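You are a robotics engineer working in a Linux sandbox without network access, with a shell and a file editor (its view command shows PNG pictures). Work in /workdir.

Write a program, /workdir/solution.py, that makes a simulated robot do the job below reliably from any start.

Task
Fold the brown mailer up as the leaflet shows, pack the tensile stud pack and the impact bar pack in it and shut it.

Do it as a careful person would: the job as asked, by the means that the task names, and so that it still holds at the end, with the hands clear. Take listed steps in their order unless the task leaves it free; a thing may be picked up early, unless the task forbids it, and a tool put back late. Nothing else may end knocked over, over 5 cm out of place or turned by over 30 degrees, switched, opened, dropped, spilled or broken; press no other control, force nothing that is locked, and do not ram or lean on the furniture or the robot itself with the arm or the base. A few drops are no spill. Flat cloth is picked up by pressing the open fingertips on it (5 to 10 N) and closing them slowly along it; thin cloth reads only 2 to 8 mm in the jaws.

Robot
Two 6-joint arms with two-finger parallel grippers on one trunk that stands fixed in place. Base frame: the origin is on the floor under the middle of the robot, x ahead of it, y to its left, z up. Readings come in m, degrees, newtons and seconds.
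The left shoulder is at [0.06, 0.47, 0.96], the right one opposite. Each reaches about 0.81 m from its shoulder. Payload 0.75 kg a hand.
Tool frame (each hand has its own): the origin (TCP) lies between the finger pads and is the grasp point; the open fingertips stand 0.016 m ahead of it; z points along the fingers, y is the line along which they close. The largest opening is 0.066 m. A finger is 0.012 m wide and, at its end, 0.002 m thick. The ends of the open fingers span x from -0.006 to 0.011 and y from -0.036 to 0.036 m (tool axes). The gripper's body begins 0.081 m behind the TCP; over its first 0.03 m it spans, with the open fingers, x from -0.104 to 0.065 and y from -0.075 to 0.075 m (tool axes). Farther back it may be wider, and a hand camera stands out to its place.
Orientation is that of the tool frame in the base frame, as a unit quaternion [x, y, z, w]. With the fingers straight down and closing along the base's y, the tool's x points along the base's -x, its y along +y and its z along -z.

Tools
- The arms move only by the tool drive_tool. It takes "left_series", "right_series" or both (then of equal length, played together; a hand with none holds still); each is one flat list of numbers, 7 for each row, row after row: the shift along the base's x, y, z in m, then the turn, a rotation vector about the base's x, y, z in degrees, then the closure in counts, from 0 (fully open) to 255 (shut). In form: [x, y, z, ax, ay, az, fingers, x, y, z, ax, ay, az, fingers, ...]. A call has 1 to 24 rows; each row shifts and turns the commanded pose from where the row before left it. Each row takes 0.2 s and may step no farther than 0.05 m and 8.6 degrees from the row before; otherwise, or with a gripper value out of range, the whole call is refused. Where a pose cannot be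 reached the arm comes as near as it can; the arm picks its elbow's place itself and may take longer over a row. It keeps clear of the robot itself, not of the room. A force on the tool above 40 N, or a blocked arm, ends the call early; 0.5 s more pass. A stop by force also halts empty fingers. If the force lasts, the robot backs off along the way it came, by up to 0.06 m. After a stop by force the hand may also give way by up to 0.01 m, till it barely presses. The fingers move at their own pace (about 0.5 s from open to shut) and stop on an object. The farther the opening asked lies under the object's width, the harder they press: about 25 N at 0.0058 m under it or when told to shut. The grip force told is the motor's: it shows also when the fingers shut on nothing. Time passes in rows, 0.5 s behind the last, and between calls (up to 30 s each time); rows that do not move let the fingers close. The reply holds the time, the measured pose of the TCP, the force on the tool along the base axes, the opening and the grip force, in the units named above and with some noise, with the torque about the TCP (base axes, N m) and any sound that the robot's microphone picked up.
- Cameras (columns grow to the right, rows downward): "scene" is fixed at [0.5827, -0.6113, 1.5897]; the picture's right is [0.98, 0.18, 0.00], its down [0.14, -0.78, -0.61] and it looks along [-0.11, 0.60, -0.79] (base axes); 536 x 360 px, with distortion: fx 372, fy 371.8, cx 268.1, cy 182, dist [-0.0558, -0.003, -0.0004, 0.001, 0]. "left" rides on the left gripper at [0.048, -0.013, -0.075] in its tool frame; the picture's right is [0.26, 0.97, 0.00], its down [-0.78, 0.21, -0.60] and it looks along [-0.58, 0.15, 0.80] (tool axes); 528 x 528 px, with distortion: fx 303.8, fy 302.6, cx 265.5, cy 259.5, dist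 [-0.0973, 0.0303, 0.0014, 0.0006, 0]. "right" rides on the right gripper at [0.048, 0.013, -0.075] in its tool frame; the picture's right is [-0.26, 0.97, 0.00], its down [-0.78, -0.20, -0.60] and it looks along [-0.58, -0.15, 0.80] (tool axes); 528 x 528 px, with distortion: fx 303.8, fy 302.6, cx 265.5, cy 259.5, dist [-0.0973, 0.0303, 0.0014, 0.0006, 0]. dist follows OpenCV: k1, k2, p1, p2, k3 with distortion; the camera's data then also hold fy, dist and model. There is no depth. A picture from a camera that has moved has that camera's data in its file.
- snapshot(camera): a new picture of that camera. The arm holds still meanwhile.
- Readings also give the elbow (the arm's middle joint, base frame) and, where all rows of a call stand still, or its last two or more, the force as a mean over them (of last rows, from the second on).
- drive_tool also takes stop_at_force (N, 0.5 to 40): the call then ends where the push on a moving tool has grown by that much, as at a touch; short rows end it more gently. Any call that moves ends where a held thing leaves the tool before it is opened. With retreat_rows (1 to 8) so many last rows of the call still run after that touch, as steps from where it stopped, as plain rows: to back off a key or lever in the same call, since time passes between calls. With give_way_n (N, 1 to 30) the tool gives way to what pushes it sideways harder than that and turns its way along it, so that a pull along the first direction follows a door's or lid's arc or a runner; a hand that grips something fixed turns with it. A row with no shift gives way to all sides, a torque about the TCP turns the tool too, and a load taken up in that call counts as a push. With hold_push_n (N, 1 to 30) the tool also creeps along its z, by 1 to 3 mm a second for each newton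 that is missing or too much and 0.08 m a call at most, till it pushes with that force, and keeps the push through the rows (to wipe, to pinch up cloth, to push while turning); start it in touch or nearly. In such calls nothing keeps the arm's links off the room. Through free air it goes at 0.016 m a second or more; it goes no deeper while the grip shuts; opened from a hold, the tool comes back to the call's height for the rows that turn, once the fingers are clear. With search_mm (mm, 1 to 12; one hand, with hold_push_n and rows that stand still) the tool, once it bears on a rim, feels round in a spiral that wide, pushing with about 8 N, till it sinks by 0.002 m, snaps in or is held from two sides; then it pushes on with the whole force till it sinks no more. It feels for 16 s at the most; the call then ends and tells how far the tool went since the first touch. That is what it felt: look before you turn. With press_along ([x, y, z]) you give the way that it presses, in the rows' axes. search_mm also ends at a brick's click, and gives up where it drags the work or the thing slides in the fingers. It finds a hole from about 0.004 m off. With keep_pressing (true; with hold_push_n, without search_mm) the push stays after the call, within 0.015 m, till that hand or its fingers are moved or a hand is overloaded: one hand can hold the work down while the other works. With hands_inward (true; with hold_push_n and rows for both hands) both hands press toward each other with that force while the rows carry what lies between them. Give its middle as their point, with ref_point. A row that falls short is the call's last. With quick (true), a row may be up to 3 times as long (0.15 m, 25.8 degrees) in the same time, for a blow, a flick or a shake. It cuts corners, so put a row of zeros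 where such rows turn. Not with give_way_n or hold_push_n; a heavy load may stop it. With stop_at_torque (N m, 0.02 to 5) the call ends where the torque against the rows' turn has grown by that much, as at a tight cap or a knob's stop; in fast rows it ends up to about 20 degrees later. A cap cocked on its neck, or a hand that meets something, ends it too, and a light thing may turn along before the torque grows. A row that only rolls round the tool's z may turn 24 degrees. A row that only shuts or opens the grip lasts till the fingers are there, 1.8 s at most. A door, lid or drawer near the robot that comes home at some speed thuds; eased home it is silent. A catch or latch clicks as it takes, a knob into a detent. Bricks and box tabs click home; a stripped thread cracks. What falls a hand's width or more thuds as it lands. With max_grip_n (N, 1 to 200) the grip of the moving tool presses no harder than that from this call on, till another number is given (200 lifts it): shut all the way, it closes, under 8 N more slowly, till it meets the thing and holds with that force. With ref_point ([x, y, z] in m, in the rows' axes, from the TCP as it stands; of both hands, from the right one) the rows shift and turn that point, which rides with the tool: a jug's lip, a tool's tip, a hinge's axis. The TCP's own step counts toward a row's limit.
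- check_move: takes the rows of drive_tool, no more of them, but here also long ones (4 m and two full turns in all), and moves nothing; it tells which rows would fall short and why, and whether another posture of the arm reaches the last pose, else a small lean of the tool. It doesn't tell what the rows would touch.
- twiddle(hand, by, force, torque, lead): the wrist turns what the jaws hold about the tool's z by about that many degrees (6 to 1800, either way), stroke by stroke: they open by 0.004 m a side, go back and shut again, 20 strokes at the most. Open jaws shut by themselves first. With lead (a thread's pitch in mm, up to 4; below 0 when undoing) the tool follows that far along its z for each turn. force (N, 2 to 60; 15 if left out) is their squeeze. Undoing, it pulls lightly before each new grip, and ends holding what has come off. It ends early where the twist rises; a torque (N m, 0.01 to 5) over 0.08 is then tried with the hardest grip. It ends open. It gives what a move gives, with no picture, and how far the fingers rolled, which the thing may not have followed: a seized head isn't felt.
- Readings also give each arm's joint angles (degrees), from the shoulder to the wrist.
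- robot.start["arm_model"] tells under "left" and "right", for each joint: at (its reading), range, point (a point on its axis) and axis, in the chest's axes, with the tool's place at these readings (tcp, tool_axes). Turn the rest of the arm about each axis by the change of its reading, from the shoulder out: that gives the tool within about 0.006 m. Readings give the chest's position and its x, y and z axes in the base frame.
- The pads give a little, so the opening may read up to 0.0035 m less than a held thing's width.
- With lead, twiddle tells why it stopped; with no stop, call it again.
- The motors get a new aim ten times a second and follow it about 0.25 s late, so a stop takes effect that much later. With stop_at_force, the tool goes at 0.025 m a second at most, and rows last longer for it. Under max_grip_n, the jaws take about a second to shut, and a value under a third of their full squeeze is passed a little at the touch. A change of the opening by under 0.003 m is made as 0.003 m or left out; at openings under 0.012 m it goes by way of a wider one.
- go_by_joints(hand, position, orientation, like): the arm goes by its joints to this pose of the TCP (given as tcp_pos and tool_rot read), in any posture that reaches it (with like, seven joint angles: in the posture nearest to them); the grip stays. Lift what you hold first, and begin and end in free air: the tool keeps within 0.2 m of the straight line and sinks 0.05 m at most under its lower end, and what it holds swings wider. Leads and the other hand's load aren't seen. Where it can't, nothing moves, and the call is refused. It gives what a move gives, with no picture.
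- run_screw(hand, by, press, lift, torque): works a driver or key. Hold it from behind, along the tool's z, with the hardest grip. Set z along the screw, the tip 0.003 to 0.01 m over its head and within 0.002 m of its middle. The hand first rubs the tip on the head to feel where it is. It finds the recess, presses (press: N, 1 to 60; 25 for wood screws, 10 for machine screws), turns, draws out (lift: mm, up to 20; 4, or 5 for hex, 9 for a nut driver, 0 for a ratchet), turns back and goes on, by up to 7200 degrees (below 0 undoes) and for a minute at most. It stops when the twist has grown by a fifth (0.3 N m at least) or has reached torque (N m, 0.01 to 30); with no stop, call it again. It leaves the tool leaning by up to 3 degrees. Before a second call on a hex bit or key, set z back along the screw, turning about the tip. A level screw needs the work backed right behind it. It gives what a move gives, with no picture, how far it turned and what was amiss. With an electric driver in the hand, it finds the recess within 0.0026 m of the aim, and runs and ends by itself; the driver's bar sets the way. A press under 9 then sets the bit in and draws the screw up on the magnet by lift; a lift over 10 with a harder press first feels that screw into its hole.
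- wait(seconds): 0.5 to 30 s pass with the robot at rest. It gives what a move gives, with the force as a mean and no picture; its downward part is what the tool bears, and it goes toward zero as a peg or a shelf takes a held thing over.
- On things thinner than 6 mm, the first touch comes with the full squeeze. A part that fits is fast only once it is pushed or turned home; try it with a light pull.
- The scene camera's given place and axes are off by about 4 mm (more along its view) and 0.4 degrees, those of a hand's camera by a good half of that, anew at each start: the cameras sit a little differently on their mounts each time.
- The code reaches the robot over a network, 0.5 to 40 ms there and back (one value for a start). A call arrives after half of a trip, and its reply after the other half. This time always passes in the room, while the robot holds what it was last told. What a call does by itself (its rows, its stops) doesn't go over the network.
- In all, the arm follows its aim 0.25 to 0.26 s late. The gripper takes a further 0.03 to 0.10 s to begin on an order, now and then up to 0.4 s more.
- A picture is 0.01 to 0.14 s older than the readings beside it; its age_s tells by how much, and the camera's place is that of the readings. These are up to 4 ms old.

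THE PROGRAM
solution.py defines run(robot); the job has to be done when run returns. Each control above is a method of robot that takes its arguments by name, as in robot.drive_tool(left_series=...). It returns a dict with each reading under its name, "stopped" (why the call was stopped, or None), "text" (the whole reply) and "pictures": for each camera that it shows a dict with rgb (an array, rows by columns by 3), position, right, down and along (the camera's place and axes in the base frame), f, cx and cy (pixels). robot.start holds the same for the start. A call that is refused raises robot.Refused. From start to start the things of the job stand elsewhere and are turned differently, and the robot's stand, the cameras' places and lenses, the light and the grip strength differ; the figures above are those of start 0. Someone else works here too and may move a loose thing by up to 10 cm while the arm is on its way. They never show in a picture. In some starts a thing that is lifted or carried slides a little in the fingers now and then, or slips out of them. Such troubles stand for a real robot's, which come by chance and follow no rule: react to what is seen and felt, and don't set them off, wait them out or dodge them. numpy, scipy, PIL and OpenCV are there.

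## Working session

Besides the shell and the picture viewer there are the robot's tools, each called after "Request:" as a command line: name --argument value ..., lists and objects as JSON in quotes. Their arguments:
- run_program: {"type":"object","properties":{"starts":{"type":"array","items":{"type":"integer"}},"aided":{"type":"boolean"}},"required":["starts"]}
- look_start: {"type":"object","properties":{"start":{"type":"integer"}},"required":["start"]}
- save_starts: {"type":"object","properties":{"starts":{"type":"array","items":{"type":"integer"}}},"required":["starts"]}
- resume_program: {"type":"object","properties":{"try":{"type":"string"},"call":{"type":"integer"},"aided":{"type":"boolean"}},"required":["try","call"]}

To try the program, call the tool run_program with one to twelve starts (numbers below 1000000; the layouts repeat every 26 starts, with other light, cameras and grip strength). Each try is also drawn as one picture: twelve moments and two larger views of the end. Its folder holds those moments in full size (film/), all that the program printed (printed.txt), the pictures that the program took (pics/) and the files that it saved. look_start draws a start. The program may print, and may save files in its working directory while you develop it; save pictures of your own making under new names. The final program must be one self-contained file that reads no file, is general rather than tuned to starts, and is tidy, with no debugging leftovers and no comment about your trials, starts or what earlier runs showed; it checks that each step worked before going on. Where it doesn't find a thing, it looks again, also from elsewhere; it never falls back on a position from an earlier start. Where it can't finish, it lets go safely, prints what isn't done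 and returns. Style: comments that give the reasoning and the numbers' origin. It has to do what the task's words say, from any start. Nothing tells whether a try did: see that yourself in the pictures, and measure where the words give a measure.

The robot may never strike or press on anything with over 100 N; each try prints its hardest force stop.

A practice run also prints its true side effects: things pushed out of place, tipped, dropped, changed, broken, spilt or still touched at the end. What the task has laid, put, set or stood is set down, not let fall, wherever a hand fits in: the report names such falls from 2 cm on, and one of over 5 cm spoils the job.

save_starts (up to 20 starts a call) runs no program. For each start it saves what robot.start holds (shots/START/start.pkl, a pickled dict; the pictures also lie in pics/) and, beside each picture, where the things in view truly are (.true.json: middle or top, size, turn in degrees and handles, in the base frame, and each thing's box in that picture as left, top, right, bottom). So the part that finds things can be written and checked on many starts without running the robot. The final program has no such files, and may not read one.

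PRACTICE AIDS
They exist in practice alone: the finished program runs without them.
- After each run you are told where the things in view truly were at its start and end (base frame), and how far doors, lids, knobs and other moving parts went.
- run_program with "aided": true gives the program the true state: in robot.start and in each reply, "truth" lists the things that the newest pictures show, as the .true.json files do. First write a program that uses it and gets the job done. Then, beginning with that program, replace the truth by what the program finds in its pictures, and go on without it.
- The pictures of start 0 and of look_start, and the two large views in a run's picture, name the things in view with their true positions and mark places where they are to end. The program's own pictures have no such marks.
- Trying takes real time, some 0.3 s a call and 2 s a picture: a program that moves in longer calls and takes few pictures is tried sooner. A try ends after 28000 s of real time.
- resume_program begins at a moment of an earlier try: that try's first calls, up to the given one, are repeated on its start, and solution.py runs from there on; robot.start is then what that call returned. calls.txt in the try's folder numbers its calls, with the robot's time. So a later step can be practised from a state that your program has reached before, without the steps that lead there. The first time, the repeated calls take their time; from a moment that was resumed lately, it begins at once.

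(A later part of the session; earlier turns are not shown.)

```bash
cd /workdir; for n in 19 8; do echo == $n; grep -v "^cal\|^   \[" runs/079_start$n/log.txt | cut -c1-170 | head -48; done
```

```text
== 19
resync right 4.2 0.5
MARK cal call 23
MARK back call 23
===== back
plan pry left 0 {}
plan back left 13 {'body': 11}
plan hold right 5 {}
33 hold w=0 r tip [ 10.7 -48.1   1.2] err [ 0.7 -0.1 -1.4] P [  1.8  -3.9 -11.8] raw 2 17 box [ 0.  0. -0.] -43.0 0
37 top w=66 l tip [-110.3  219.5    4.4] err [-0.3  0.3  3. ] P [ 1.6  0.  -8.2] raw 16 16 box [ 0.  0. -0.] -43.0 0 back=-0.0 lid=-0.0 bearL=0.0
42 push w=66 l tip [-113.2  224.9    1.8] err [ 0.1 -0.2  0. ] P [ 2.5 -6.  -3.5] raw 11 22 box [ 0.  0. -0.] -43.0 0 back=0.0 lid=-0.0 bearL=0.0
43 pry w=66 l tip [-113.2  188.8  102.1] err [ 0.  -0.9  0.4] P [ 1.  -5.4 -1.7] raw 8 20 box [ 1.  1. -0.] -43.0 0 back=28.7 lid=13.6 bearL=0.0
46 pried w=66 l tip [-116.9  224.2  140.4] err [0.4 1.8 1.1] P [-1.  -1.   0.1] raw 6 19 box [ 1.  1. -0.] -43.0 0 back=5.9 lid=-1.8 bearL=0.0?
MARK priedB call 46
plan back left 15 {'body': 11}
52 lift w=0 l tip [-110.6  199.5   73.3] err [ 0.7  5.8 -0.7] P [-1.2 -4.6  0.4] raw 11 20 box [ 1.  1. -0.] -43.0 0 back=24.2 lid=9.2 bearL=0.0
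53 up w=0 l tip [-108.7   80.   142.9] err [ 2.6 -2.9 -0.5] P [-4.7  1.4  6.2] raw 8 19 box [1. 1. 1.] -43.0 0 back=70.6 lid=18.6 bearL=0.0
55 over 107.0 f 13 w=0 l tip [-29.8  54.4  22.3] err [ 5.2 31.7 -7.7] P [ -3.2 -15.   -9. ] raw 19 25 box [-0. -1. -0.] -42.0 0 back=105.9 lid=-10.3 bearL=0.0
56 over 105.8 f 17 w=0 l tip [-35.7  57.8  12.5] err [-0.7  5.3 -9.1] P [ -4.1 -10.6  -3.4] raw 13 26 box [-0. -1. -0.] -42.0 0 back=101.2 lid=-2.4 bearL=0.0
57 over 122.5 f 21 w=0 l tip [-38.   59.7   2.7] err [-3.   3.  -9.4] P [ -4.3 -12.4  -5.8] raw 16 27 box [-1. -1.  1.] -42.0 0 back=87.7 lid=1.8 bearL=0.0
60 held 121.4 w=0 l tip [-37.9  59.9   2.6] err [ 0.1  0.1 -0.1] P [ -2.   -9.2 -13.5] raw 22 25 box [-1. -1.  1.] -42.0 0 back=86.6 lid=1.8 bearL=0.0
65 end w=0 l tip [-141.5  189.6  263.1] err [ 0.2 -0.9  0.5] P [-0.5  0.2 -0.1] raw 4 11 box [ -2. -32.  -0.] -31.0 0 back=50.6 lid=0.8 bearL=-0.1
DONE back {'back': 51}
MARK front call 67
===== front
position front [(np.float64(385.0), np.float64(45.0), -86)]
plan shift left 14 {'plate': 12}
plan shift right 0 {}
resync left 4.8 0.4
88 shift l tip [ 48.3 119.6   5.4] err [-2.4  1.8  1.4] P [ -0.    4.2 -13.4] r tip [167.7 -46.    2. ] err [ 3.5 -1.6  0.5] P [-1.9 -5.4 -6.6] raw 18 13 box [72. 49.  1.
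shifted [ -1.53 -21.95] 16.000000000000007
position front [(np.float64(385.0), np.float64(45.0), -86)]
plan shift left 0 {}
plan shift right 0 {}
resync left 4.2 0.7
111 shift l tip [-111.9   57.3    3.4] err [3.6 1.3 1.4] P [  5.1   5.9 -14.7] r tip [132.5 -12.4   0.7] err [1.9 2.2 0.9] P [ -1.7  -2.5 -10.4] raw 18 12 box [10. 18. -0
shifted [ 2.92 -1.21] 1.9999999999999996
front pry [20]
122 hold w=0 l tip [27.3 36.2  6.6] err [2.3 1.2 3.8] P [ -0.2   0.2 -19. ] raw 19 7 box [ 1.  1. -0.] -84.0 0
128 top w=66 r tip [  50.7 -114.7    0.7] err [ 0.7 -0.3 -0.7] P [-2.1  1.1 -3.3] raw 19 6 box [ 1.  1. -0.] -84.0 0 front=-0.0 fearR=0.0
133 push w=66 r tip [  50.8 -118.8   -1.9] err [ 0.2 -0.1 -0.1] P [1.3 9.7 3.8] raw 22 8 box [ 1.  1. -0.] -84.0 0 front=0.0 fearR=0.0
134 pry w=66 r tip [ 60.  -78.5  42.2] err [ 9.4 18.4 -1.8] P [-1.3  0.8 -0.6] raw 20 5 box [ 1.  1. -0.] -84.0 0 front=0.1 fearR=0.0
139 push w=66 r tip [  50.5 -118.6   -2.2] err [ 0.1 -0.1 -0.1] P [-2.6 11.7 -0.8] raw 21 7 box [ 1.  1. -0.] -84.0 0 front=0.0 fearR=0.0
140 pry w=66 r tip [ 60.2 -77.7  42.3] err [ 9.9 19.  -1.4] P [-2.9  1.5 -3.5] raw 19 6 box [ 1.  1. -0.] -83.0 0 front=0.2 fearR=0.0
143 pried w=66 r tip [  49.6 -123.3  104.5] err [-0.7 -2.6  0.5] P [-3.8  2.9 -3.7] raw 22 6 box [ 1.  1. -0.] -83.0 0 front=0.2 fearR=0.0
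MARK pried call 144
STOPPED File "solution.py", line 873, in job File "solution.py", line 867, in <lambda> File "solution.py", line 626, in front File "solution.py", line 686, in need
== 8
MARK cal call 23
MARK back call 23
===== back
plan pry left 0 {}
plan back left 14 {'body': 11}
plan hold right 1 {}
29 hold w=0 r tip [-20.2 -47.7   2.5] err [-0.2  0.3 -0.4] P [ -0.1   2.9 -19.5] raw 2 18 box [-0.  1.  1.] -27.0 0
32 top w=66 l tip [-110.6  218.7    2.5] err [-0.6 -0.4  1.1] P [ 2.5 -0.  -8.6] raw 16 17 box [-0.  1.  1.] -27.0 0 back=-0.0 lid=-0.0 bearL=0.0
37 push w=66 l tip [-113.4  226.1   -0.3] err [ 0.3 -0.7  0.1] P [ 1.9 -5.7 -3.1] raw 7 20 box [-0.  1.  1.] -27.0 0 back=-0.0 lid=-0.0 bearL=0.0
38 pry w=66 l tip [-113.5  189.9  100.1] err [ 0.2 -1.5  0.5] P [ 3.6 -4.9 -5.2] raw 8 19 box [-0.  1.  1.] -27.0 0 back=27.3 lid=14.5 bearL=0.0
41 pried w=66 l tip [-117.   223.6  137.8] err [ 0.6 -0.5  0.6] P [ 0.9  0.2 -2.5] raw 6 17 box [-0.  1. -0.] -27.0 0 back=5.4 lid=-1.5 bearL=-0.0
MARK priedB call 41
plan back left 16 {'body': 11}
44 lift w=0 l tip [-112.1  200.8   73.3] err [-0.8  7.4 -1.1] P [  6.3  -9.1 -14.9] raw 11 22 box [ 0. -0. -0.] -28.0 0 back=22.6 lid=11.9 bearL=-0.0
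45 up w=0 l tip [-110.9   82.2  142.7] err [ 0.4 -0.2 -0.7] P [-1.4 -0.4  2.3] raw 9 21 box [ 0. -1.  1.] -28.0 0 back=55.7 lid=40.7 bearL=-0.0
47 over 136.1 f 13 w=0 l tip [-33.6  26.1  33.3] err [1.4 3.4 3.3] P [  3.5  -8.1 -18.4] raw 24 22 box [ 0. -1. -0.] -28.0 0 back=138.7 lid=-27.1 bearL=-6.5
48 over 137.8 f 17 w=0 l tip [-33.5  25.1  32.2] err [1.5 1.7 2.1] P [  1.6  -8.2 -17.8] raw 17 23 box [ 0. -1. -0.] -28.0 0 back=140.5 lid=-29.9 bearL=-12.0
49 over 141.3 f 21 w=0 l tip [-33.6  23.   30. ] err [1.4 0.6 1.2] P [  0.9  -7.9 -18.4] raw 25 20 box [ 0. -1. -0.] -28.0 0 back=144.0 lid=-35.3 bearL=-19.9
52 held 140.9 w=0 l tip [-33.7  23.3  30.2] err [-0.1  0.3  0.1] P [  1.9  -7.  -13.6] raw 12 20 box [ 0. -0. -0.] -28.0 0 back=143.9 lid=-34.9 bearL=-22.0
57 end w=0 l tip [-94.5 201.8 261.5] err [-0.6 -0.7 -1.1] P [0.5 0.3 1.2] raw 9 7 box [ 0. -1. -0.] -28.0 0 back=82.2 lid=-11.0 bearL=-9.4
DONE back {'back': 82, 'bearL': -9, 'lid': -11, 'bearR': -9}
MARK front call 59
===== front
position front [(np.float64(385.0), np.float64(55.0), -86)]
plan shift left 13 {'plate': 14}
plan shift right 3 {}
79 shift l tip [29.2 70.7  2.7] err [-2.6 -3.8  0.9] P [  4.9   1.9 -12.6] r tip [140.8 -93.1   2.3] err [4.  0.3 0.2] P [-3.3  0.4 -8.1] raw 18 11 box [49.  6. -0.] -66.
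shifted [ -2.53 -21.88] 20.000000000000007
position front [(np.float64(385.0), np.float64(55.0), -86)]
plan shift left 1 {}
plan shift right 0 {}
98 shift l tip [-110.6   61.1    1.6] err [-0.2 -2.4  1.3] P [  0.7   5.2 -11.5] r tip [130.6 -25.6   1.7] err [ 0.4 -1.5  1. ] P [-0.4 -3.3 -9.4] raw 20 12 box [10. 16. 
shifted [ 1.79 -3.13] 1.9999999999999996
front pry [27, 23]
111 hold w=0 l tip [26.1  0.5  1. ] err [-1.9  0.5 -1.4] P [ -3.1  -2.1 -17. ] raw 19 6 box [-1.  0. -1.] -84.0 0
115 top w=66 r tip [  70.2 -114.9   -0.2] err [ 0.2 -0.5 -1.6] P [ 3.5 -2.1  2.6] raw 19 10 box [-1.  0. -1.] -84.0 0 front=-0.0 fearR=0.0
120 push w=66 r tip [  69.5 -121.1   -2.9] err [-0.2  0.1 -0.1] P [8.3 5.2 6.4] raw 19 6 box [-1.  0. -1.] -84.0 0 front=0.0 fearR=0.0
121 pry w=66 r tip [ 78.8 -81.1  42. ] err [ 9.1 18.3 -0.9] P [ 5.3 -3.6  4.2] raw 21 5 box [-1.  0. -1.] -83.0 0 front=0.1 fearR=0.0
126 push w=66 r tip [  69.7 -120.1   -3.1] err [-0.   0.1 -0. ] P [4.5 7.5 1.8] raw 20 23 box [-2.  0. -1.] -83.0 0 front=0.0 fearR=0.0
127 pry w=66 r tip [  69.2 -104.5   38.2] err [-0.4 -6.1 -4.5] P [5.8 4.8 5.6] raw 20 11 box [-2.  0. -1.] -83.0 0 front=44.3 fearR=0.0
130 pried w=66 r tip [  68.2 -122.3  102.8] err [-1.5  0.  -0.3] P [ 3.  -1.4  2.5] raw 21 7 box [-2.  0. -1.] -83.0 0 front=17.1 fearR=0.0
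MARK pried call 131
plan front right 9 {'plate': 14}
plan hold left 21 {'body': 2}
138 hold w=0 l tip [-19.6  27.2   2.6] err [ 0.4 -0.8 -0.3] P [ -2.1  -1.2 -18.8] raw 20 5 box [-2.  0. -1.] -83.0 0
141 up w=44 r tip [ 76.2 -71.4  47.3] err [-1.8 -0.2  0.4] P [-1.3  5.8 -6.1] raw 20 15 box [-2.  1. -1.] -83.0 0 front=77.5 fearR=0.0
142 over w=14 r tip [ 72.2 -30.7  32.6] err [ 1.8  2.2 -0.1] P [-1.9  2.  -5.8] raw 21 9 box [-3.  1. -1.] -82.0 0 front=132.0 fearR=0.0
143 over 140.6 f 9 w=14 r tip [ 72.1 -26.1  28.4] err [2.1 0.7 1.4] P [ -2.3   4.3 -11. ] raw 19 19 box [-3.  1. -1.] -82.0 0 front=139.6 fearR=-7.8
```

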